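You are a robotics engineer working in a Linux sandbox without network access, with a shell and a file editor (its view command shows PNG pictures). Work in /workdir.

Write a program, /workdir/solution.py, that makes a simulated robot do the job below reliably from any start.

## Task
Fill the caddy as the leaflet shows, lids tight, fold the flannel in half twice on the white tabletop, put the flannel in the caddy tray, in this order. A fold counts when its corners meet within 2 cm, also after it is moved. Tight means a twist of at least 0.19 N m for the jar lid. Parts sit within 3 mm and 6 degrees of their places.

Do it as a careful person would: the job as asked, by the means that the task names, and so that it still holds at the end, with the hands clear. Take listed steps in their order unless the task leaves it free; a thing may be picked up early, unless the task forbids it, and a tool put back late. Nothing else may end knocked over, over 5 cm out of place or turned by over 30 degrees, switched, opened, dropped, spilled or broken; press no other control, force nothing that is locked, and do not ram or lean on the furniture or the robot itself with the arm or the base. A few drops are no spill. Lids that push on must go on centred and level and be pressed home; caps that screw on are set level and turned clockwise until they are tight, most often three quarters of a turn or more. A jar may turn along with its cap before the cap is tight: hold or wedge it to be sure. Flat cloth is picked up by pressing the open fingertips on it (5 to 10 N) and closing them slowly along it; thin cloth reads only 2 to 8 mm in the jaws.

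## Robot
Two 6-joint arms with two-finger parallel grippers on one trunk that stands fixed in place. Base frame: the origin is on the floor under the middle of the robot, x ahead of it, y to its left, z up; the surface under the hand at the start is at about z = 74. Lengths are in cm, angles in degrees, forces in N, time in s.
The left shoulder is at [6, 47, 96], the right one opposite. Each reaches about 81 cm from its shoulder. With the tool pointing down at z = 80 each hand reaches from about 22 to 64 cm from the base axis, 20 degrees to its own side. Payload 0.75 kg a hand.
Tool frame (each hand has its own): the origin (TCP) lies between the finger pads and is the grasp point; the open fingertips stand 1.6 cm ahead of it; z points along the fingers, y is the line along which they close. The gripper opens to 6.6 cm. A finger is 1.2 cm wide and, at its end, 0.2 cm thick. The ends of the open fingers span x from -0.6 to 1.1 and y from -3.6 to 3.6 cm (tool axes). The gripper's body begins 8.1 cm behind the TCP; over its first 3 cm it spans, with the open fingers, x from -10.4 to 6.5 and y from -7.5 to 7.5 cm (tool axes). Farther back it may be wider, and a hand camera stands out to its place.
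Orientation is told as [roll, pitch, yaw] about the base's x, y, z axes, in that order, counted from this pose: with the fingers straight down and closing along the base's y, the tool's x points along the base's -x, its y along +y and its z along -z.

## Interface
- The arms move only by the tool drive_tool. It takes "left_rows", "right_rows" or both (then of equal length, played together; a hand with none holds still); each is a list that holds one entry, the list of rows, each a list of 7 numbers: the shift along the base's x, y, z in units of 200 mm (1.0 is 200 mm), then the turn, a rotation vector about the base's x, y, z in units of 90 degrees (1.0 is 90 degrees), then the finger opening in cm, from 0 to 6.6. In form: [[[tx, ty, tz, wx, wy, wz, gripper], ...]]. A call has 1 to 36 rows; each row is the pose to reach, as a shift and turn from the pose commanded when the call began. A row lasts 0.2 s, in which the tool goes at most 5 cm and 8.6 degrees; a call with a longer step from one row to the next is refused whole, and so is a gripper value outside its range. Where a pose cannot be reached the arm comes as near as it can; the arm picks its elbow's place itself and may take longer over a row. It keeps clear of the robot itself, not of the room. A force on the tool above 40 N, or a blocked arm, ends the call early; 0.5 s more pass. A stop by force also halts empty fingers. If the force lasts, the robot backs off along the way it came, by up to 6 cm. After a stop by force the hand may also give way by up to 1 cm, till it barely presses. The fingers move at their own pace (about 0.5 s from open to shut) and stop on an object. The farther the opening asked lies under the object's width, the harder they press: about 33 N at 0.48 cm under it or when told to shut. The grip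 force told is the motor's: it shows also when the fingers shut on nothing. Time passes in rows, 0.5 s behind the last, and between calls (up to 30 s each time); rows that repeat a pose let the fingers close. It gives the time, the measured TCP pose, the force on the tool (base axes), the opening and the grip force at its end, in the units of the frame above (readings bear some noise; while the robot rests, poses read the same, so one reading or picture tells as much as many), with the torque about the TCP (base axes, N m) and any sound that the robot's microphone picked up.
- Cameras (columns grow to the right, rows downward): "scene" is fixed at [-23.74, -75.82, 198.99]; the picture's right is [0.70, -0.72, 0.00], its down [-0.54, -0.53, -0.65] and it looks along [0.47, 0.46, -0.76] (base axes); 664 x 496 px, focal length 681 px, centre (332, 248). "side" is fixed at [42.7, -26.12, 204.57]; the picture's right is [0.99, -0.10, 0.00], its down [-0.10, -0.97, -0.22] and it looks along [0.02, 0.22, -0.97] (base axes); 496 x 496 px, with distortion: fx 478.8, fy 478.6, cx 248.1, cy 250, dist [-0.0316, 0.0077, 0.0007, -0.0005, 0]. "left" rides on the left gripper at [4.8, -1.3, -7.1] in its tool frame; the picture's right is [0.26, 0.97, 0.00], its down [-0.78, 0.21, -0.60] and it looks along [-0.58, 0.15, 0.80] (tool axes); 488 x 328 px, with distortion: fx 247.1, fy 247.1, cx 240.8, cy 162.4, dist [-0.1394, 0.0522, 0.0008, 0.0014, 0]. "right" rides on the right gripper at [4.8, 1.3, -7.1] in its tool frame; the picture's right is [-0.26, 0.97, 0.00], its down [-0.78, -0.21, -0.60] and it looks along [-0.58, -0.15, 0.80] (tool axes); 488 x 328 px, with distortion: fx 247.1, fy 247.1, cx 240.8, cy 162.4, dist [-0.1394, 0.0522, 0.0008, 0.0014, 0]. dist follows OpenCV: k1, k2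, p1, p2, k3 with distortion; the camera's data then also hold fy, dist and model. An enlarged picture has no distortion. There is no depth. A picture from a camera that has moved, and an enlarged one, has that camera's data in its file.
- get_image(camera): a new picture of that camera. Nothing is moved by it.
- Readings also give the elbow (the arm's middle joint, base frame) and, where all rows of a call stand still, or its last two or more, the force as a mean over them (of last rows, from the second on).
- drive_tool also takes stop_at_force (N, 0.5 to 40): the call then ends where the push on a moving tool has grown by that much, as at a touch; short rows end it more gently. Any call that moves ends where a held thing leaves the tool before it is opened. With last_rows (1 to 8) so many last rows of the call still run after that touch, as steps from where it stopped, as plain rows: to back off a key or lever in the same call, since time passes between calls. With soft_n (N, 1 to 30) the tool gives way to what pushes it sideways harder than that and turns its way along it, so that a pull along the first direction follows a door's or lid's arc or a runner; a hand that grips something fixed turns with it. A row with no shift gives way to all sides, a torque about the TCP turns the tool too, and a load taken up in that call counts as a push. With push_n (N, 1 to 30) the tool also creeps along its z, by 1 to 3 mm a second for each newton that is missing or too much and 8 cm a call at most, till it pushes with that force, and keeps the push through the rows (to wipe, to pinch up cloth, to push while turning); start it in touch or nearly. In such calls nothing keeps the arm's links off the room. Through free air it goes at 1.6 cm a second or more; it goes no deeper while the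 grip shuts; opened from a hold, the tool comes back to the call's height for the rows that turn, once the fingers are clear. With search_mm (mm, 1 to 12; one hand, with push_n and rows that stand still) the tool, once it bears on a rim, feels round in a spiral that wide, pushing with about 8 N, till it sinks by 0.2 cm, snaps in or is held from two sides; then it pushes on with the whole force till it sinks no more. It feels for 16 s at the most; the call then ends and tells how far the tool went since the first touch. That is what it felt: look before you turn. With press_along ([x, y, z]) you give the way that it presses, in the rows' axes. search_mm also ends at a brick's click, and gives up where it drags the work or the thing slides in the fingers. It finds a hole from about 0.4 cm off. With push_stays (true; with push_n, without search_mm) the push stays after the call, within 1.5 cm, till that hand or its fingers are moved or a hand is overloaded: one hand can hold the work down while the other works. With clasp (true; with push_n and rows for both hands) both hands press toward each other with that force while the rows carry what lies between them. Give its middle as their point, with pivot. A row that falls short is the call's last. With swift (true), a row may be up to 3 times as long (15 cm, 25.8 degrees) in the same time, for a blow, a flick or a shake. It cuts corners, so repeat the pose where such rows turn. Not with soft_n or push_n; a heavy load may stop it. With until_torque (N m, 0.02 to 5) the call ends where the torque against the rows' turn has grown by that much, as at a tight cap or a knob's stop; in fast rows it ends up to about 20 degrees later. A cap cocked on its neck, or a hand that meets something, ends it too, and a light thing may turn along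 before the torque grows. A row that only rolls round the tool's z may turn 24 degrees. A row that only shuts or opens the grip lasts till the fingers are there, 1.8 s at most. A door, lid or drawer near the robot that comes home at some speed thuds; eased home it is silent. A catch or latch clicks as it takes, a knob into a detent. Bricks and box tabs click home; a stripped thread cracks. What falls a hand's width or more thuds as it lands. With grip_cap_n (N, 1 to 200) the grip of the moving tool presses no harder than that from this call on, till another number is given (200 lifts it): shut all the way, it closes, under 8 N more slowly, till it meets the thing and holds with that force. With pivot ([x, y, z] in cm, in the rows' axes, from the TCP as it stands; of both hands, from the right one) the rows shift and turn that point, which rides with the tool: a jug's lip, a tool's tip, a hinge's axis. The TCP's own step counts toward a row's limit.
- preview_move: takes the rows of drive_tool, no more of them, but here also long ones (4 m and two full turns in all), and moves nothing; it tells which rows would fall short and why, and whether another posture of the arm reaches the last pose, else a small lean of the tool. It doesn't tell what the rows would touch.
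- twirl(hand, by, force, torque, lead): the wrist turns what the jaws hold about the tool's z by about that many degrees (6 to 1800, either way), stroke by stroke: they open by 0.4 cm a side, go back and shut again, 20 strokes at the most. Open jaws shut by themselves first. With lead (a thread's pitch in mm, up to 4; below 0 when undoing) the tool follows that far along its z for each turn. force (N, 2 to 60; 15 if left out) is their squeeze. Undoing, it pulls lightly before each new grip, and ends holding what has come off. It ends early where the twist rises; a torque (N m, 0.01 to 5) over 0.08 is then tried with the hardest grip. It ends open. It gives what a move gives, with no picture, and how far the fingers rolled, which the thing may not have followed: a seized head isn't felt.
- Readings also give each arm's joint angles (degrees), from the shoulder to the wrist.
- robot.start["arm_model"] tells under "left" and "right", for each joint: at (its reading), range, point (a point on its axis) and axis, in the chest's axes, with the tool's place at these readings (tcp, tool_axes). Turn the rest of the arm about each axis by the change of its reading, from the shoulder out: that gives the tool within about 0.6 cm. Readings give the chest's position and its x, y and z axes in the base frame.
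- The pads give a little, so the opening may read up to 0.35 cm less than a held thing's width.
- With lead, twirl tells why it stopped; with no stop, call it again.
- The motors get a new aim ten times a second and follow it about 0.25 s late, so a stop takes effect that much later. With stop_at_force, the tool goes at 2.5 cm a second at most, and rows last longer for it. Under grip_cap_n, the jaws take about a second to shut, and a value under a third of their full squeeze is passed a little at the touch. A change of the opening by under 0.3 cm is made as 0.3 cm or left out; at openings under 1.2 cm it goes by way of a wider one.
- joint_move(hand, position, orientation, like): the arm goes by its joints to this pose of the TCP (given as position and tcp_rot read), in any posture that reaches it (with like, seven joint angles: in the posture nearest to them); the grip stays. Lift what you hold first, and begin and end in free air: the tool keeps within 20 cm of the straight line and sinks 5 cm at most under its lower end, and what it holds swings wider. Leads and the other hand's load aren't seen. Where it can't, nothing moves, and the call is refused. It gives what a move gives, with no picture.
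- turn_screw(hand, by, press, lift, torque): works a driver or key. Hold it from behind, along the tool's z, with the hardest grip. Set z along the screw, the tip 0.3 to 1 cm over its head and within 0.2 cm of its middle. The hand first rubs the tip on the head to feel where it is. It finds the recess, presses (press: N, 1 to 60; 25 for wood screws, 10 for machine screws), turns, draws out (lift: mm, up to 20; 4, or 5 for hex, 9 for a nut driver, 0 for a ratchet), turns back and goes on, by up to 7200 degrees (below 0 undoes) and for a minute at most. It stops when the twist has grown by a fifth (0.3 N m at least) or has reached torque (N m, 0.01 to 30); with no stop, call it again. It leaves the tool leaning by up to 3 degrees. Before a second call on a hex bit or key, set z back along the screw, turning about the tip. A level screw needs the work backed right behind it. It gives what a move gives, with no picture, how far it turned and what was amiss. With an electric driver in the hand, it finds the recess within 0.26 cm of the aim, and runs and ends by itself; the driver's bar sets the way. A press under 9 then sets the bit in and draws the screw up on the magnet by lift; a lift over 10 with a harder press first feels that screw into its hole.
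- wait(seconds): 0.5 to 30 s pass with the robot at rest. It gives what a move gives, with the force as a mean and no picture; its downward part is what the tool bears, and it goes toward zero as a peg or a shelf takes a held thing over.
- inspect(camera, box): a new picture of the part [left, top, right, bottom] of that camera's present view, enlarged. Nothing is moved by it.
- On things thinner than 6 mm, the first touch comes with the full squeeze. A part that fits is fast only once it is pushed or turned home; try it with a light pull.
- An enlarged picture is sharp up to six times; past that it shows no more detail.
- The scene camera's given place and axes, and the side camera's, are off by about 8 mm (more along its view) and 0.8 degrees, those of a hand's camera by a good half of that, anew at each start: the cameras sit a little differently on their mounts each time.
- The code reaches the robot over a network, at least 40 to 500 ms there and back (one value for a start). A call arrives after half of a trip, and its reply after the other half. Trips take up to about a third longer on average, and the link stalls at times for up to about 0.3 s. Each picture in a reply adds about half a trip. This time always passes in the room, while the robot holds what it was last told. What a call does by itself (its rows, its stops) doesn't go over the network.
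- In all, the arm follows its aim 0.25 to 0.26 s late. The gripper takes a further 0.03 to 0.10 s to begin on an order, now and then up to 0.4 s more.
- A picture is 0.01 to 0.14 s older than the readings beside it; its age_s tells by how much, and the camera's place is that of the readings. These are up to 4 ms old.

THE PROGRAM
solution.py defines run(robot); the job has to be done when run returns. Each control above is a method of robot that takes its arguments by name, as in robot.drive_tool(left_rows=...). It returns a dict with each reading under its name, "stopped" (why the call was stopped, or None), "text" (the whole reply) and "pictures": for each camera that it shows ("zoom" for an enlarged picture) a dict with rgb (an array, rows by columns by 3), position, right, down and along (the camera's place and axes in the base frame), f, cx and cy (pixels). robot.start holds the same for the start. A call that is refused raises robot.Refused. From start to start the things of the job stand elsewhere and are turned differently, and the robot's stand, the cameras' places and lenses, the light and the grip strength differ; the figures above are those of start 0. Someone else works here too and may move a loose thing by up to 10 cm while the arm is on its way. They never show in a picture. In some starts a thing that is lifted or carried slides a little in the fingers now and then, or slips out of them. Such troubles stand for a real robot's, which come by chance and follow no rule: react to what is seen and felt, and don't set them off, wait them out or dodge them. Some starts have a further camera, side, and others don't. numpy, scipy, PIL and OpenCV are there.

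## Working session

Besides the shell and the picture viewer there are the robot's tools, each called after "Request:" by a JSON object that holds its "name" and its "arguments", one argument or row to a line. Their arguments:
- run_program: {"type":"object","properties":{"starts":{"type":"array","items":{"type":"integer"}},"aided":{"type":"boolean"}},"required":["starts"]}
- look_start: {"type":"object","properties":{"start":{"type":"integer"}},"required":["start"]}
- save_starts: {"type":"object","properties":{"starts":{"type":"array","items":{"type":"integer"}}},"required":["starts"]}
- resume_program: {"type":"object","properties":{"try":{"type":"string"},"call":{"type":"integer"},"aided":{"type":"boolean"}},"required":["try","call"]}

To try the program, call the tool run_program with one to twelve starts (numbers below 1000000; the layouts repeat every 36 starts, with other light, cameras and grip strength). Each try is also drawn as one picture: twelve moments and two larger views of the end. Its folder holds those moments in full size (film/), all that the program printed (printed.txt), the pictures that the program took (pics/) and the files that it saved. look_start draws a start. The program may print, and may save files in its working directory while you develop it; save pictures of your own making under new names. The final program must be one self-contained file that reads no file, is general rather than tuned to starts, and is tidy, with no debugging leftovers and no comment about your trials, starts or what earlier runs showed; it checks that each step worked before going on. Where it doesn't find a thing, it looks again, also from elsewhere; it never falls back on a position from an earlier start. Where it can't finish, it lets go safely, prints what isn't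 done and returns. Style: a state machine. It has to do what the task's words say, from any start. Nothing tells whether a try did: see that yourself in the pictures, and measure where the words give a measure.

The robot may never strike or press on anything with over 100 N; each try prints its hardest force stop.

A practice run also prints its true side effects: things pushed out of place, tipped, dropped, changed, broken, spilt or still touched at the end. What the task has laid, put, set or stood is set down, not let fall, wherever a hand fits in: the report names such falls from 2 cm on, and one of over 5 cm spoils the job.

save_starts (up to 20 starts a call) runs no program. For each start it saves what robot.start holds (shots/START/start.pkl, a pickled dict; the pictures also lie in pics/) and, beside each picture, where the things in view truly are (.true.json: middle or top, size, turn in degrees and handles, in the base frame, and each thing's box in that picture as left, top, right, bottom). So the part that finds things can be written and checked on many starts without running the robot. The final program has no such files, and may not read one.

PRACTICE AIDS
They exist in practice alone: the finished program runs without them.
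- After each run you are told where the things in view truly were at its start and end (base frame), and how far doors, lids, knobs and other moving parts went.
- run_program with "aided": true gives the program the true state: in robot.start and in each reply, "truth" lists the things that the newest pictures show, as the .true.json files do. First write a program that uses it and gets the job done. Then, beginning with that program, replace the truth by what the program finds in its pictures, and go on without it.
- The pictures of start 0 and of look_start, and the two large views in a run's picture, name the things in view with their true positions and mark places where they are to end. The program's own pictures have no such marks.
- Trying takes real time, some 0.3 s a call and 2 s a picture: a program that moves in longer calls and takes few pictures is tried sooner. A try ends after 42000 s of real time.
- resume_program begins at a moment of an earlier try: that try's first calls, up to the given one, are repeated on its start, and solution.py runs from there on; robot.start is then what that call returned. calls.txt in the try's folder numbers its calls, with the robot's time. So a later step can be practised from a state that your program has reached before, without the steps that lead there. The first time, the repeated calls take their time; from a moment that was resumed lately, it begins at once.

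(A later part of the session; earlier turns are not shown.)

```bash
cd /workdir && ls && wc -l src/* && cat dev/final.sh && cat dev/mk2.sh && ls runs | tail -15
```

```text
__pycache__
cache
dev
old
pics
runs
shots
solution.py
src
start0
view
    16 src/00_head.py
    92 src/10_geometry.py
    48 src/15_kinematics.py
   250 src/20_arm.py
   225 src/30_view.py
   114 src/35_caddy.py
   123 src/37_parts.py
   121 src/40_eyes.py
   134 src/50_bench.py
   120 src/55_scout.py
   175 src/60_handling.py
   126 src/62_fitting.py
   100 src/70_outline.py
   258 src/72_touch.py
   184 src/75_folding.py
   129 src/77_stowing.py
   189 src/90_job.py
  2404 total
#!/bin/bash
cd /workdir; python3 - <<'Q'
import glob
parts=[''.join(l for l in open(f) if not l.rstrip().endswith('#dbg')).strip('\n') for f in sorted(glob.glob('src/*.py'))]
open('solution.py','w').write('\n\n\n'.join(parts)+'\n')
Q
python3 -m py_compile solution.py && wc -l solution.py; grep -nE "dbg|spy_|show\(|tell\(|open\(" solution.py
#!/bin/bash
cd /workdir; rm -f cache/count; cat src/*.py dev/harness.py dev/calib0.py dev/show.py "$@" > solution.py; python3 -m py_compile solution.py && echo ok
145_start3620
145_start3625
145_start3627
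146_start3600
146_start3601
146_start3608
146_start3609
146_start3610
146_start3614
146_start3615
146_start3624
146_start3626
146_start3629
146_start3630
146_start3631
```

```bash
cd /workdir && cat src/90_job.py && cat src/75_folding.py
```

```text
# ---------------------------------------------------------------- the job

class Job:
    """The state machine: each state does one step, checks it and returns the next state."""

    TRIES = 4

    def __init__(self, robot):
        self.robot = robot
        self.rig = Rig(robot)
        self.eyes = Eyes(self.rig)
        self.bench = Bench(self.eyes)
        self.scout = Scout(self.rig, self.eyes, self.bench)
        self.fitter = Fitter(self.rig, self.eyes, self.bench, self.scout)
        self.folder = Stower(self.rig, self.eyes, self.bench, self.scout)
        self.flannel = Outline.placed(47.0, 7.0, 0.0, SHEET, SHEET)
        self.folds = 0
        self.drags = 0
        self.calibrated = False
        self.to_do = list(PARTS)
        self.lifted = set()
        self.troubles = 0

    def run(self):
        state = self.choose
        while state:
            try:
                state = state()
            except (Trouble, self.robot.Refused) as trouble:
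                print(f"{state.__name__}: {trouble}")
                report_trouble(self, state, trouble)  #dbg
                self.troubles += 1
                state = self.recover if self.troubles < self.TRIES else self.give_up

    def choose(self):
        if not self.calibrated:
            return self.calibrate
        if not self.to_do:
            return self.view_flannel
        part = self.to_do[0]
        if part in self.bench.seated:
            return self.secure
        if part not in self.bench.loose:
            return self.survey
        in_reach = self.fitter.plan(self.rig.right, part, self.bench.loose[part]).score > 0.7
        return self.seat if in_reach else self.hand_over

    def calibrate(self):
        self.scout.calibrate()
        self.calibrated, self.troubles = True, 0
        return self.choose

    def survey(self):
        self.scout.survey([part for part in self.to_do if part not in self.bench.loose])
        return self.choose

    def pick(self, arm, part, plan):
        flannel = None if part in self.lifted else self.bench.cloth_under(part)
        self.fitter.grip(arm, part, plan)
        if flannel is not None:
            self.folder.strip_off(arm, flannel)
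        self.fitter.lift(arm, part)
        self.lifted.add(part)

    def hand_over(self):
        """The left hand stands the next part where the right one can take it."""
        arm, part = self.rig.left, self.to_do[0]
        self.scout.locate(arm, part)
        spot, plan = self.fitter.staging(part)
        self.pick(arm, part, plan)
        self.fitter.set_down(arm, part, spot, plan)
        return self.seat

    def seat(self):
        arm, part = self.rig.right, self.to_do[0]
        self.scout.locate(arm, part)
        plan = self.fitter.plan(arm, part, self.bench.loose[part])
        if plan.score < -0.3:
            raise Trouble(f"the right hand cannot take the {part.name} to its seat")
        self.pick(arm, part, plan)
        self.fitter.insert(arm, part, plan)
        return self.secure

    def secure(self):
        """Tighten the part if it is a lid or cap, and see that it sits right."""
        part = self.to_do[0]
        if part is LID:
            self.fitter.tighten_lid()
        elif part is CAP:
            self.fitter.press_cap()
        else:
            self.scout.travel(self.rig.right, shifted(self.fitter.on_top, 2.5 * UP), self.fitter.on_top[2, 3] + 2.0)
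        if not self.fitter.is_seated(part):
            raise Trouble(f"the {part.name} does not sit right")
        tell(self.robot, self.eyes, NAME[part])  #dbg
        self.to_do.pop(0)
        self.troubles = 0
        return self.choose

    def view_flannel(self):
        """See how the flannel lies; that tells what is to be done with it next."""
        expected = self.flannel
        stowed = self.in_tray(expected.middle)
        if stowed:
            self.scout.find_caddy(self.folder.look_past_cloth, 45)
        self.flannel = self.folder.find(expected, TABLE_Z + 0.1 + 0.15 * expected.folds + CADDY_FLOOR * stowed)
        if self.flannel.folds < expected.folds:
            raise Trouble("the flannel does not lie as it was laid")
        if not self.flannel.even:
            raise Trouble("the flannel's corners do not meet")
        if self.flannel.folds > self.folds:
            self.troubles = self.drags = 0
        self.folds = self.flannel.folds
        if self.folds == 2 and self.in_tray(self.flannel.middle):
            return self.finish if self.in_tray(self.flannel.corners) else self.tuck_in
        return (self.fold_once, self.fold_twice, self.stow)[self.folds]

    def in_tray(self, points):
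        return bool(np.abs(carry(inverse(self.eyes.caddy), points)[..., :2] - TRAY_MIDDLE).max() < TRAY_HALF + 0.3)

    def in_place(self, goal, drag):
        """Whether the flannel lies at the goal; if not, it is dragged there and has to be viewed again."""
        if goal is self.flannel or self.drags and self.flannel.lies_as(goal, 1.5 * self.drags, 4.0 * self.drags):
            return True
        if self.drags == self.TRIES:
            raise Trouble("the flannel does not follow the fingers")
        self.drags += 1
        drag(self.flannel, goal)
        self.flannel = goal
        return False

    def fold_once(self):
        if self.in_place(self.folder.sheet_place(), self.folder.spread):
            self.flannel = self.folder.fold_sheet(self.flannel)
        return self.view_flannel

    def fold_twice(self):
        if self.in_place(self.folder.strip_place(), self.folder.turn_strip):
            self.flannel = self.folder.fold_strip(self.flannel)
        return self.view_flannel

    def stow(self):
        if self.in_place(self.folder.packet_place(self.flannel), self.folder.slide_packet):
            self.flannel = self.folder.stow(self.flannel)
        return self.view_flannel

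    def tuck_in(self):
        self.drags += 1
        if self.drags > self.TRIES:
            raise Trouble("the flannel does not follow the fingers")
        self.flannel = self.folder.tuck_in(self.flannel)
        return self.view_flannel

    def recover(self):
        """Empty the hands and lift them; what was being handled has to be looked for anew."""
        self.empty_hands()
        self.lift_hands()
        if self.to_do:
            self.bench.loose.pop(self.to_do[0], None)
        return self.choose

    def empty_hands(self):
        if self.to_do:
            self.fitter.put_back()
        else:
            self.folder.put_down()

    def lift_hands(self):
        for arm in self.rig.arms:
            if arm.place[2] < Scout.TRAVEL_Z:
                self.rig.set_grip(arm, min(arm.width + 1.0, Arm.OPEN))
                self.rig.move(arm, shifted(arm.pose, (Scout.TRAVEL_Z - arm.place[2]) * UP), pace=1.5)

    def give_up(self):
        for step in (self.empty_hands, self.lift_hands):
            try:
                step()
            except (Trouble, self.robot.Refused) as trouble:
                print(f"while letting go: {trouble}")
        steps = ["fold the flannel once", "fold it again", "put it in the tray"][self.folds:]
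        print("not done: " + ", ".join([f"seat the {part.name}" for part in self.to_do] + steps))

    def finish(self):
        self.lift_hands()
        print("done")


def run(robot):
    Job(robot).run()
# ---------------------------------------------------------------- folding the flannel

AHEAD = np.array([1.0, 0.0, 0.0])
ASIDE = np.array([0.0, 1.0, 0.0])
HALF_SHEET = SHEET / 2


def edge_rotation(inward, lean, camera_inside):
    """The fingers close along an edge of the flannel and lean toward its inside."""
    return hand_rotation(heading(-inward if camera_inside else inward), math.radians(lean), heading(inward))


class Folder(Toucher):
    """Makes the first fold by pinching up the middle line, and the second by turning one end over like a page."""

    LINES = np.arange(1.0, 24.0, 1.0)
    STRIP_X = 46.5
    # The way of the strip's end while it is turned over. For the left hand, then for the right one: how far the
    # fingertips are from the far end, their height, the hand's lean to its own side, and how far it trails.
    LIFTED = (28.7, 6.5, 60, 50, 28.4, 5.6, 8, 38)
    DRAWN = (21.0, 10.8, 60, 35, 22.0, 10.0, 8, 15)
    RISING = (DRAWN, (17.0, 10.8, 60, 0, 17.0, 10.0, 18, 0), (12.5, 8.9, 59, -25, 12.2, 7.9, 23, 0))
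    SINKING = (RISING[-1], (9.0, 7.3, 58, -42, 8.7, 6.3, 26, 0), (3.2, 2.6, 54, -80, 4.2, 2.2, 30, 0),
               (2.2, 0.8, 50, -90, 3.2, 0.8, 30, 0))

    def sheet_place(self):
        """Where the open flannel is to lie for the first fold."""
        def demands(sheet):
            pinches = {arm: resting_at(edge_rotation(sheet.inward(side), 14, False), sheet.spot(side, 2.5))
                       for arm, side in zip(self.rig.arms, (LEFT, RIGHT))}
            tracks = self.sheet_tracks(sheet, {arm: carry(pose, TIP) for arm, pose in pinches.items()})
            sweep = sheet.middle - 5 * AHEAD + 16.7 * with_height(circle(24), 0.0)
            return ({arm: [pinches[arm], *tracks[arm][::-4], tracks[arm][0]] for arm in tracks},
                    np.vstack([sheet.border, sweep]))

        options = [Outline.placed(x, y, 0, SHEET, SHEET) for y in self.LINES for x in (42.0, 40.4)]
        return self.first_fit(options, demands, "fold the flannel")

    def spread(self, sheet, goal):
        """Draw the open flannel to its place by the near corners, stretching it flat."""
        x, y = 3.0 - sheet.depth / 2, sheet.sides[NEAR] / 2 - 2.5
        self.drag(sheet, goal, {self.rig.left: (x, y, -90, 10), self.rig.right: (x, -y, 90, 10)}, 2.0,
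                  float(np.clip((SHEET - sheet.sides[NEAR]) / 2 + 0.3, 0.3, 1.3)))

    def sheet_tracks(self, sheet, held):
        hang, apart = HALF_SHEET - 1.7, length(held[self.rig.left] - held[self.rig.right])
        knots = [(hang + 7, hang + 0.5, 10), (hang + 5.5, hang - 1.5, 8), (hang - 1, hang - 3, 3), (6, 5.5, 0),
                 (1.5, 0.3, 0), (0, 0.3, 0)]
        end = sheet.middle - 12 * AHEAD
        return {arm: lay_track(edge_rotation(-sign * ASIDE, 14, False),
                               at_height(end + sign * apart / 2 * ASIDE, held[arm][2] + 0.35), -AHEAD, knots,
                               (2, 6, 7, 7, 1))
                for arm, sign in zip(self.rig.arms, (1, -1))}

    def fold_sheet(self, sheet):
        """The first fold: each hand pinches up one end of the middle line. Returns where the strip should lie."""
        left, right = self.rig.arms
        sides = {left: LEFT, right: RIGHT}
        self.come_over({arm: resting_at(edge_rotation(sheet.inward(side), 14, False), sheet.spot(side, 2.5) + 13 * UP)
                        for arm, side in sides.items()}, 4.0)
        spots = {arm: self.look_down(arm, sheet, (side, NEAR, FAR)).spot(side, 2.5) for arm, side in sides.items()}
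        outward = {arm: unit(spots[arm] - spots[self.rig.other(arm)]) for arm in spots}
        rotations = {arm: edge_rotation(-outward[arm], 14, False) for arm in spots}
        hold, held = self.land({arm: (rotations[arm], spots[arm] + 0.1 * UP) for arm in spots}, 4.0, 7.0,
                               {arm: 0.3 * outward[arm] for arm in spots})
        self.shut(hold)
        dbg('PINCH1', left.width, right.width)  #dbg
        self.check_layers(2, left, right)
        self.rig.move_all({arm: resting_at(rotations[arm], held[arm] + (HALF_SHEET + 1.8) * UP) for arm in held}, 1.5)
        self.check_layers(2, left, right)
        self.lay(self.sheet_tracks(sheet, held), -AHEAD)
        return Outline.placed(sheet.middle[0] - 6.3, sheet.middle[1], 0, HALF_SHEET, SHEET)

    @staticmethod
    def check_layers(layers, *arms):
        if not all(0.03 + 0.055 * layers < arm.width < 0.05 * layers + 0.28 for arm in arms):
            raise Trouble("the fingers do not hold the flannel as meant")

    @staticmethod
    def entry(strip):
        """The right hand's heading, and its fingertip's way in under the raised end and along to the open corners."""
        corner, along, across = strip.corners[1], strip.inward(RIGHT), strip.inward(NEAR)
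        return unit(along - 0.1 * across), np.array([corner + a * along + c * across
                                                      for a, c in ((-0.6, 7.2), (2, 6.8), (3, 8), (3, 11.7))])

    def page_poses(self, strip, knot):
        """Both hands with the strip's near end in their fingers, at a knot of its way to the far end."""
        left, right = self.rig.arms
        corner, back = at_height(strip.corners[3], TABLE_Z), strip.inward(LEFT)
        across = np.cross(UP, back)
        return {left: fingertips_at(edge_rotation(across, knot[2], True) @ rot_z(math.radians(knot[3])),
                                    corner + knot[0] * back + knot[1] * UP - 12.5 * across),
                right: fingertips_at(turn(across * math.radians(knot[7])) @ edge_rotation(-across, knot[6], False),
                                     corner + knot[4] * back + knot[5] * UP - 2.4 * across)}

    def page_demands(self, strip):
        turning = [self.page_poses(strip, knot) for knot in (*self.RISING, *self.SINKING)]
        turning.append({arm: shifted(pose, -4.5 * strip.inward(LEFT)) for arm, pose in turning[-1].items()})
        return {arm: [both[arm] for both in turning] for arm in self.rig.arms}

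    def drawn_back(self, strip):
        """The places to which the strip may be drawn back, so that both hands reach its far end."""
        return [Outline(strip.corners + (strip.spot(LEFT, 0.0)[0] - x) * strip.inward(LEFT))
                for x in (51, 49.5, 48, 46.5, 45)]

    def strip_place(self):
        """Where the strip is to lie, lengthwise and with its fold on the left, for the second fold."""
        def demands(strip):
            way, points = self.entry(strip)
            poses = self.page_demands(self.drawn_back(strip)[-2])
            poses[self.rig.right] += [self.spatula(way, point, Arm.OPEN, 54) for point in points[::3]]
            return poses, strip.border

        options = [Outline.placed(self.STRIP_X, y, -90, HALF_SHEET, SHEET) for y in self.LINES - 1]
        return self.first_fit(options, demands, "fold the flannel again")

    def turn_strip(self, strip, goal):
        self.drag(strip, goal, {self.rig.left: (0, 8, 0, 28), self.rig.right: (0, -11, 90, 18)}, 1.5, 0.35)

    def take_end(self, strip):
        """Take both layers of the strip's near end by their faces; returns the strip as last seen.

        The left hand gets under the first fold and raises it, so that the right one can get under the open corners.
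        Its fingertip slides partly toward the robot, for straight ahead it would dig into the table.
        """
        rig, (left, right) = self.rig, self.rig.arms
        along, across = strip.inward(RIGHT), strip.inward(NEAR)
        self.come_over({left: spatula_at(across, strip.corners[1] + 4 * along + 14 * UP, 5.0, 24),
                        right: spatula_at(along, strip.corners[2] + 4 * across + 14 * UP, 5.0, 24)}, 5.0)
        strip = self.look_down(left, strip, (RIGHT, NEAR, FAR))
        spy_fold(self, 'begin')  #dbg
        along, across = strip.inward(RIGHT), strip.inward(NEAR)
        points = strip.corners[1] + np.array([[8.5, -1.2], [6.0, 1.2], [2.2, 2.6], [3.7, 3.5]]) @ [along, across]
        self.slip_under(left, across, points[:3], 5.0, 58, 1.5)
        spy_fold(self, 'grip', left)  #dbg
        self.check_layers(2, left)
        rig.move(left, spatula_at(across, at_height(points[3], TABLE_Z + 5.5), 0.0, 52), pace=1.0)
        spy_fold(self, 'ramp', left)  #dbg
        self.slip_under(right, *self.entry(strip), Arm.OPEN, 54)
        spy_fold(self, 'clamp', right)  #dbg
        self.check_layers(2, left, right)
        return strip

    def turn_page(self, strip, knots, counts):
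        left, right = self.rig.arms
        poses = [self.page_poses(strip, knot) for knot in between(knots, counts)[1:]]
        self.rig.follow({arm: [arm.joints_for(both[arm]) for both in poses] for arm in (left, right)}, touching=True)
        self.check_layers(2, left, right)

    def fold_strip(self, strip):
        """The second fold. Returns where the packet should lie."""
        rig, right = self.rig, self.rig.right
        strip = self.take_end(strip)
        rig.move_all(self.page_poses(strip, self.LIFTED), 1.0, touching=True)
        strip = self.first_fit(self.drawn_back(strip), lambda option: (self.page_demands(option), []),
                               "turn the flannel's end over", ((42, -1.0), (30, -1.0), (12, -3.0)))
        rig.move_all(self.page_poses(strip, self.DRAWN), 1.0, touching=True)
        spy_fold(self, 'back')  #dbg
        self.turn_page(strip, self.RISING, (6, 5))
        strip = self.look_down(right, strip, (LEFT, FAR), 9.0)
        spy_fold(self, 'seen', strip)  #dbg
        rig.move_all(self.page_poses(strip, self.SINKING[0]), 0.8, touching=True)
        self.turn_page(strip, self.SINKING, (4, 8, 4))
        spy_fold(self, 'laid', self.page_poses(strip, self.SINKING[-1]))  #dbg
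        self.let_page_go(-strip.inward(LEFT))
        spy_fold(self, 'end')  #dbg
        return Outline.placed(*strip.spot(LEFT, HALF_SHEET / 2)[:2], math.degrees(heading(-strip.inward(LEFT))),
                              HALF_SHEET, HALF_SHEET)

    def let_page_go(self, along):
        """The left hand draws its finger out sideways; the right one opens, tips its corners over and pats them."""
        rig, (left, right) = self.rig, self.rig.arms
        aside, begin = np.cross(UP, along), left.pose
        upper, widths = begin[:3, 1] * np.sign(begin[2, 1]), [1.0, 1.5] + [2.0] * 7
        rig.play({left: left.commands([left.joints_for(shifted(begin, width / 2 * upper + 0.7 * max(k - 2, 0) * aside))
                                       for k, width in enumerate(widths)])}, {left: widths})
        spy_fold(self, 'L')  #dbg
        begin, widths = right.pose, [1, 2, 3, 4, 5, 6]
        poses = [shifted(begin, 0.25 * min(k, 5) * UP + 0.5 * (k + 1) * along) for k in range(9)]
        poses += [shifted(begin, height * UP + 4.7 * along - 0.3 * aside) for height in (0.9, 0.5, 0.1, 0.1, 0.7, 1.5)]
        rig.play({right: right.commands([right.joints_for(pose) for pose in poses])}, {right: widths})
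        spy_fold(self, 'R')  #dbg
        rig.move_all({arm: shifted(arm.pose, 7 * UP + sign * 2 * aside - along)
                      for arm, sign in ((left, 1), (right, -1))}, 1.5)
```

```bash
cd /workdir && cat src/00_head.py src/10_geometry.py src/15_kinematics.py src/20_arm.py
```

```text
"""Fill the care caddy, fold the flannel twice and lay it in the caddy's tray."""

import itertools
import math
from collections import namedtuple

import cv2
import numpy as np
from scipy.optimize import least_squares
from scipy.spatial.transform import Rotation

TABLE_Z = 74.0


class Trouble(Exception):
    """A step did not work."""
# ---------------------------------------------------------------- geometry

UP = np.array([0.0, 0.0, 1.0])
HAND_DOWN = np.diag([-1.0, 1.0, -1.0])


def frame(rotation=None, origin=(0.0, 0.0, 0.0)):
    pose = np.eye(4)
    pose[:3, 3] = origin
    if rotation is not None:
        pose[:3, :3] = rotation
    return pose


def turn(vector):
    """Rotation matrix of a rotation vector in radians."""
    return cv2.Rodrigues(np.asarray(vector, float))[0]


def turn_of(rotation):
    return Rotation.from_matrix(rotation).as_rotvec()


def rot_x(angle):
    c, s = math.cos(angle), math.sin(angle)
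    return np.array([[1, 0, 0], [0, c, -s], [0, s, c]])


def rot_y(angle):
    c, s = math.cos(angle), math.sin(angle)
    return np.array([[c, 0, s], [0, 1, 0], [-s, 0, c]])


def rot_z(angle):
    c, s = math.cos(angle), math.sin(angle)
    return np.array([[c, -s, 0], [s, c, 0], [0, 0, 1]])


def nudge(step):
    """Pose made of a shift (cm) and a rotation vector (degrees)."""
    return frame(turn(np.radians(step[3:6])), step[:3])


def shifted(pose, by):
    return frame(pose[:3, :3], pose[:3, 3] + by)


def inverse(pose):
    return frame(pose[:3, :3].T, -pose[:3, :3].T @ pose[:3, 3])


def carry(pose, points):
    return np.asarray(points, float) @ pose[:3, :3].T + pose[:3, 3]


def length(vector):
    return np.linalg.norm(vector, axis=-1)


def unit(vector):
    return vector / np.maximum(length(vector), 1e-9)[..., None]


def heading(vector):
    return math.atan2(vector[1], vector[0])


def toward(angle):
    return np.array([math.cos(angle), math.sin(angle), 0.0])


def at_height(point, z):
    return np.array([point[0], point[1], z], float)


def wrap(angle):
    return (angle + math.pi) % (2 * math.pi) - math.pi


def angle_between(a, b):
    return math.degrees(math.acos(np.clip(np.dot(unit(a), unit(b)), -1, 1)))


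def swing(a, b):
    """Rotation vector of the shortest turn from direction a to direction b."""
    return unit(np.cross(a, b)) * math.radians(angle_between(a, b))


def hand_rotation(yaw, lean=0.0, lean_heading=None):
    """Fingers down, turned by yaw, then tipped by lean toward lean_heading."""
    way = toward(yaw if lean_heading is None else lean_heading)
    return turn(np.cross(way, UP) * lean) @ rot_z(yaw) @ HAND_DOWN
class Kinematics:
    """A six-joint arm: waist, shoulder, elbow and a roll-pitch-roll wrist."""

    FLANGE = np.array([[0.0, 0.0, 1.0], [0.0, 1.0, 0.0], [-1.0, 0.0, 0.0]])

    def __init__(self, model, chest):
        points = np.array(model["point"])
        self.shoulder = points[1] + chest
        upper = points[3] - points[1]
        self.upper = length(upper)
        self.bend = math.atan2(length(upper[:2]), upper[2]) - math.radians(model["at"][1])
        self.fore = length(points[5] - points[3])
        self.hand = length(np.array(model["tcp"]) - points[5])
        limits = np.radians(np.delete(model["range"], 2, axis=0))
        self.low, self.high = limits[:, 0], limits[:, 1]

    def chain(self, q):
        """The tool's pose, the joints' axes and a point on each axis."""
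        waist = rot_z(q[0])
        elbow = self.shoulder + waist @ rot_y(q[1] + self.bend)[:, 2] * self.upper
        forearm = waist @ rot_y(q[1] + q[2] - math.pi / 2)
        wrist = elbow + forearm[:, 0] * self.fore
        hand = forearm @ rot_x(q[3]) @ rot_y(q[4])
        pose = frame(hand @ rot_x(q[5]) @ self.FLANGE, wrist + hand[:, 0] * self.hand)
        axes = np.array([UP, waist[:, 1], waist[:, 1], forearm[:, 0], hand[:, 1], hand[:, 0]])
        return pose, axes, np.array([self.shoulder, self.shoulder, elbow, wrist, wrist, wrist])

    def forward(self, q):
        return self.chain(q)[0]

    def backward(self, pose):
        """Elbow-up joint angles; a pose out of reach gives a stretched arm."""
        wrist = pose[:3, 3] - pose[:3, 2] * self.hand - self.shoulder
        span = min(length(wrist), self.upper + self.fore - 1e-6)
        rise = math.atan2(length(wrist[:2]), wrist[2])
        a, b = self.upper, self.fore
        at_shoulder = math.acos(np.clip((a * a + span * span - b * b) / (2 * a * span), -1, 1))
        at_elbow = math.acos(np.clip((span * span - a * a - b * b) / (2 * a * b), -1, 1))
        q = [heading(wrist), rise - at_shoulder - self.bend, at_elbow + self.bend]
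        w = (rot_z(q[0]) @ rot_y(q[1] + q[2] - math.pi / 2)).T @ pose[:3, :3] @ self.FLANGE.T
        return np.array(q + [math.atan2(w[1, 0], -w[2, 0]), math.acos(np.clip(w[0, 0], -1, 1)),
                             math.atan2(w[0, 1], w[0, 2])])

    def torques(self, q, force, point=None):
        """Joint torques (N m) from a force (N) at a point of the hand."""
        pose, axes, pivots = self.chain(q)
        point = pose[:3, 3] if point is None else point
        return (axes * np.cross((point - pivots) / 100, force)).sum(1)
TIP = np.array([0.0, 0.0, 1.6])


class Arm:
    """One arm: where it truly is, and which commands take it to a pose.

    The joints read off by constant angles (zero) and the camera sits a little
    off its given place (mount); both are found by calibration. Each joint also
    rests beside its command, by its sag under gravity and by its friction.
    """

    OPEN = 6.6
    SAG = np.radians([0.0, 0.14, 0.11, 0.42, 0.40, 0.0])
    FRICTION = np.radians([0.14, 0.19, 0.10, 0.15, 0.18, 0.16])
    GIVE = np.radians([0.14, 0.14, 0.11, 0.42, 0.40, 0.40])
    LOAD_FRICTION = np.radians([0.0, 0.08, 0.08, 0.0, 0.0, 0.0])

    def __init__(self, side, start):
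        self.side = side
        self.kin = Kinematics(start["arm_model"][side], np.array(start["chest position"]))
        self.read(start)
        self.zero = np.zeros(6)
        self.given_mount = inverse(self.kin.forward(self.q)) @ given_pose(start["pictures"][side])
        self.mount = self.given_mount
        self.lag = self.slack(self.q)[0]
        self.grip = self.OPEN

    def read(self, reply):
        side = self.side
        turned = Rotation.from_euler("xyz", reply[side + "_tcp_rot"], degrees=True).as_matrix()
        self.q = self.kin.backward(frame(turned @ HAND_DOWN, reply[side + "_position"]))
        self.width = reply[side + "_grip_width"]
        self.force = np.array(reply.get(side + "_mean force") or reply[side + "_contact_force"])
        self.moment = np.array(reply[side + "_moment"])

    @property
    def pose(self):
        return self.pose_at(self.q)

    @property
    def place(self):
        return self.pose[:3, 3]

    @property
    def tip(self):
        """The point between the fingertips."""
        return carry(self.pose, TIP)

    @property
    def lowest(self):
        """The height of the fingertips' lowest corner."""
        corners = [TIP + (x, side * (self.width / 2 + 0.1), 0) for x in (-0.6, 0.6) for side in (-1, 1)]
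        return carry(self.pose, corners)[:, 2].min()

    @property
    def at_ease(self):
        """The command that keeps the arm where it is without pressing."""
        return self.q + self.slack(self.q)[0]

    def pose_at(self, q):
        return self.kin.forward(q + self.zero)

    def joints_for(self, pose):
        return self.kin.backward(pose) - self.zero

    def reaches(self, pose, elbow=32.0, twist=80.0):
        """Whether the pose is in reach, clear of joint limits and of a stretched elbow."""
        q = self.joints_for(pose)
        margin = np.radians([5, 3, 3, 175 - twist, 4, 6])
        return bool(np.all(q > self.kin.low + margin) and np.all(q < self.kin.high - margin)
                    and math.radians(elbow) < q[2] < math.radians(152) and q[4] > 0.25)

    def drawn_in(self, pose):
        """The pose, moved toward the shoulder as far as it takes to come within reach."""
        way = -toward(self.bearing(pose[:3, 3]))
        options = [shifted(pose, step * way) for step in np.arange(0.0, 10.0, 0.5)]
        return next((option for option in options if self.joints_for(option)[2] > math.radians(24)), pose)

    def bearing(self, point):
        return heading(point - self.kin.shoulder)

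    def slack(self, q):
        """Middle and half width of the band in which a command moves no joint."""
        pose, axes, pivots = self.kin.chain(q)
        weights = ((7.8, (pivots[1] + pivots[2]) / 2, 2), (7.8, (pivots[2] + pivots[3]) / 2, 3),
                   (8.8, pivots[4] + 9.0 * pose[:3, 2] - 1.5 * pose[:3, 0], 6))
        load = np.zeros(6)
        for weight, point, joints in weights:
            load[:joints] += (axes * np.cross((point - pivots) / 100, -weight * UP)).sum(1)[:joints]
        return -self.SAG * load, self.FRICTION + self.LOAD_FRICTION * np.abs(load)

    def line(self, goal, pace, start=None, least=2):
        """Joint angles, one set a row, along a straight line with a soft start and end."""
        q0 = self.q if start is None else start
        q1, begin = self.joints_for(goal), self.pose_at(q0)
        shift = goal[:3, 3] - begin[:3, 3]
        tip = swing(begin[:3, 2], goal[:3, 2])
        turning = math.degrees(length(tip) + abs(q1[5] - q0[5]) / 2)
        count = max(least, math.ceil(1.3 * max(length(shift) / pace, turning / min(7.0, 3 * pace))))
        steps = np.minimum(np.minimum(np.arange(1, count + 1), np.arange(count, 0, -1)),
                           max(1.0, count / 4))
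        path = []
        for part in np.cumsum(steps) / steps.sum():
            pose = frame(turn(tip * part) @ begin[:3, :3], begin[:3, 3] + shift * part)
            path.append(np.append(self.joints_for(pose)[:5], q0[5] + (q1[5] - q0[5]) * part))
        return path

    def route(self, goals, pace):
        path = []
        for goal in goals:
            path += self.line(goal, pace, path[-1] if path else None)
        return path

    def commands(self, path):
        """Joint commands that make the joints follow the path despite sag and friction."""
        middle, half = self.slack(self.q)
        side = np.clip((self.lag - middle) / half, -1, 1)
        result, before = [], self.q
        for q in path:
            side = np.clip(side + (q - before) / math.radians(0.04), -1, 1)
            middle, half = self.slack(q)
            result.append(q + middle + half * side)
            before = q
        return result

    def pressing(self, command, force):
        """The command, moved on so far that the fingertips bear down with that force."""
        return command + self.GIVE * self.kin.torques(command, -force * UP, carry(self.kin.forward(command), TIP))

    def relax(self, gain):
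        """In free air the lag lies within the slack: draw the estimate toward it."""
        middle, half = self.slack(self.q)
        self.lag += gain * (np.clip(self.lag, middle - half, middle + half) - self.lag)


class Rig:
    """Both arms, and the calls that move them."""

    def __init__(self, robot):
        self.robot = robot
        self.left = Arm("left", robot.start)
        self.right = Arm("right", robot.start)
        self.arms = (self.left, self.right)

    def other(self, arm):
        return self.right if arm is self.left else self.left

    def call(self, name, **arguments):
        aims = [arm.q + arm.lag for arm in self.arms]
        reply = getattr(self.robot, name)(**arguments)
        for arm, aim in zip(self.arms, aims):
            arm.read(reply)
            arm.lag = aim - arm.q
        return reply

    def play(self, commands, grips=None, **options):
        """Send joint commands ({arm: one a row}); returns why the arms stopped early, or None."""
        arms = list(commands)
        count = max(len(commands[arm]) for arm in arms)
        tracks = {}
        for arm in arms:
            grip = np.atleast_1d((grips or {}).get(arm, arm.grip))
            tracks[arm] = np.array([np.append(commands[arm][min(k, len(commands[arm]) - 1)],
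                                              grip[min(k, len(grip) - 1)]) for k in range(count)])
        tracks = self.subdivide(tracks)
        while len(tracks[arms[0]]):
            rows = {arm: self.rows(arm, tracks[arm][:36]) for arm in arms}
            count = min(len(some) for some in rows.values())
            reply = self.call("drive_tool", **{arm.side + "_rows": [rows[arm][:count]] for arm in arms},
                              **options)
            for arm in arms:
                arm.grip = float(tracks[arm][count - 1, 6])
                arm.lag = tracks[arm][count - 1, :6] - arm.q
                tracks[arm] = tracks[arm][count:]
            if reply["stopped"]:
                for arm in arms:
                    arm.lag = np.zeros(6)
                return reply["stopped"]
            if "out of reach" in reply["text"]:
                for arm in arms:
                    arm.lag = arm.slack(arm.q)[0]
                return "a hand is out of reach"
        return None

    @staticmethod
    def subdivide(tracks):
        """Put in rows wherever a step would be longer than the robot takes."""
        last = {arm: np.append(arm.q + arm.lag, tracks[arm][0, 6]) for arm in tracks}
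        result = {arm: [] for arm in tracks}
        for rows in zip(*tracks.values()):
            need = 1
            for arm, row in zip(tracks, rows):
                step = inverse(arm.kin.forward(last[arm])) @ arm.kin.forward(row)
                need = max(need, math.ceil(length(step[:3, 3]) / 4.6),
                           math.ceil(math.degrees(length(turn_of(step[:3, :3]))) / 8.0))
            for arm, row in zip(tracks, rows):
                result[arm] += list(np.linspace(last[arm], row, need + 1)[1:])
                last[arm] = row
        return {arm: np.array(rows) for arm, rows in result.items()}

    @staticmethod
    def rows(arm, track):
        """The track's first rows, as far as they stay within a half turn."""
        base, rows = arm.kin.forward(arm.q + arm.lag), []
        for row in track:
            pose = arm.kin.forward(row)
            turned = np.degrees(turn_of(pose[:3, :3] @ base[:3, :3].T))
            if length(turned) > 170:
                break
            rows.append([float(v) for v in (*(pose[:3, 3] - base[:3, 3]) / 20, *turned / 90,
                                            np.clip(row[6], 0, Arm.OPEN))])
        return rows

    def follow(self, paths, grips=None, touching=False, **options):
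        """Run joint paths ({arm: path}); a stop is a trouble."""
        stop = self.play({arm: arm.commands(path) for arm, path in paths.items()}, grips, **options)
        if stop:
            raise Trouble(stop)
        if not touching:
            for arm in paths:
                arm.relax(0.6)

    def move(self, arm, *goals, pace=3.5, grip=None, touching=False):
        self.follow({arm: arm.route(goals, pace)}, None if grip is None else {arm: grip}, touching)

    def move_all(self, goals, pace=3.5, grip=None, touching=False):
        """Move the hands at once, each to its goal ({arm: pose})."""
        self.follow({arm: arm.line(goal, pace) for arm, goal in goals.items()},
                    None if grip is None else dict.fromkeys(goals, grip), touching)

    def settle(self, arm, goal, tip=0.0, within=0.05, tries=6):
        """Correct the hand until the point that far ahead of the TCP is on its goal."""
        for attempt in range(tries + 1):
            miss = carry(goal, tip * UP) - carry(arm.pose, tip * UP)
            if (length(miss[:2]) < within and abs(miss[2]) < 3 * within) or arm.force[2] > 18 or attempt == tries:
                return length(miss[:2])
            self.follow({arm: arm.line(goal, 1.0, least=3)})

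    def press(self, arm, goal, force, pace=0.6):
        """Move to the goal and bear down there; returns how far the hand stays above it."""
        commands = arm.commands(arm.line(goal, pace, least=3))
        forces = np.linspace(0, force, 2 + math.ceil(force / 4))[1:]
        stop = self.play({arm: commands + [arm.pressing(commands[-1], f) for f in forces]})
        if stop:
            raise Trouble(stop)
        return arm.place[2] - goal[2, 3]

    def set_grip(self, arm, width, rows=2, **options):
        widths = np.linspace(arm.grip, width, rows + 1)[1:] if rows > 2 else width
        return self.play({arm: [arm.q + arm.lag] * rows}, {arm: widths}, **options)
```

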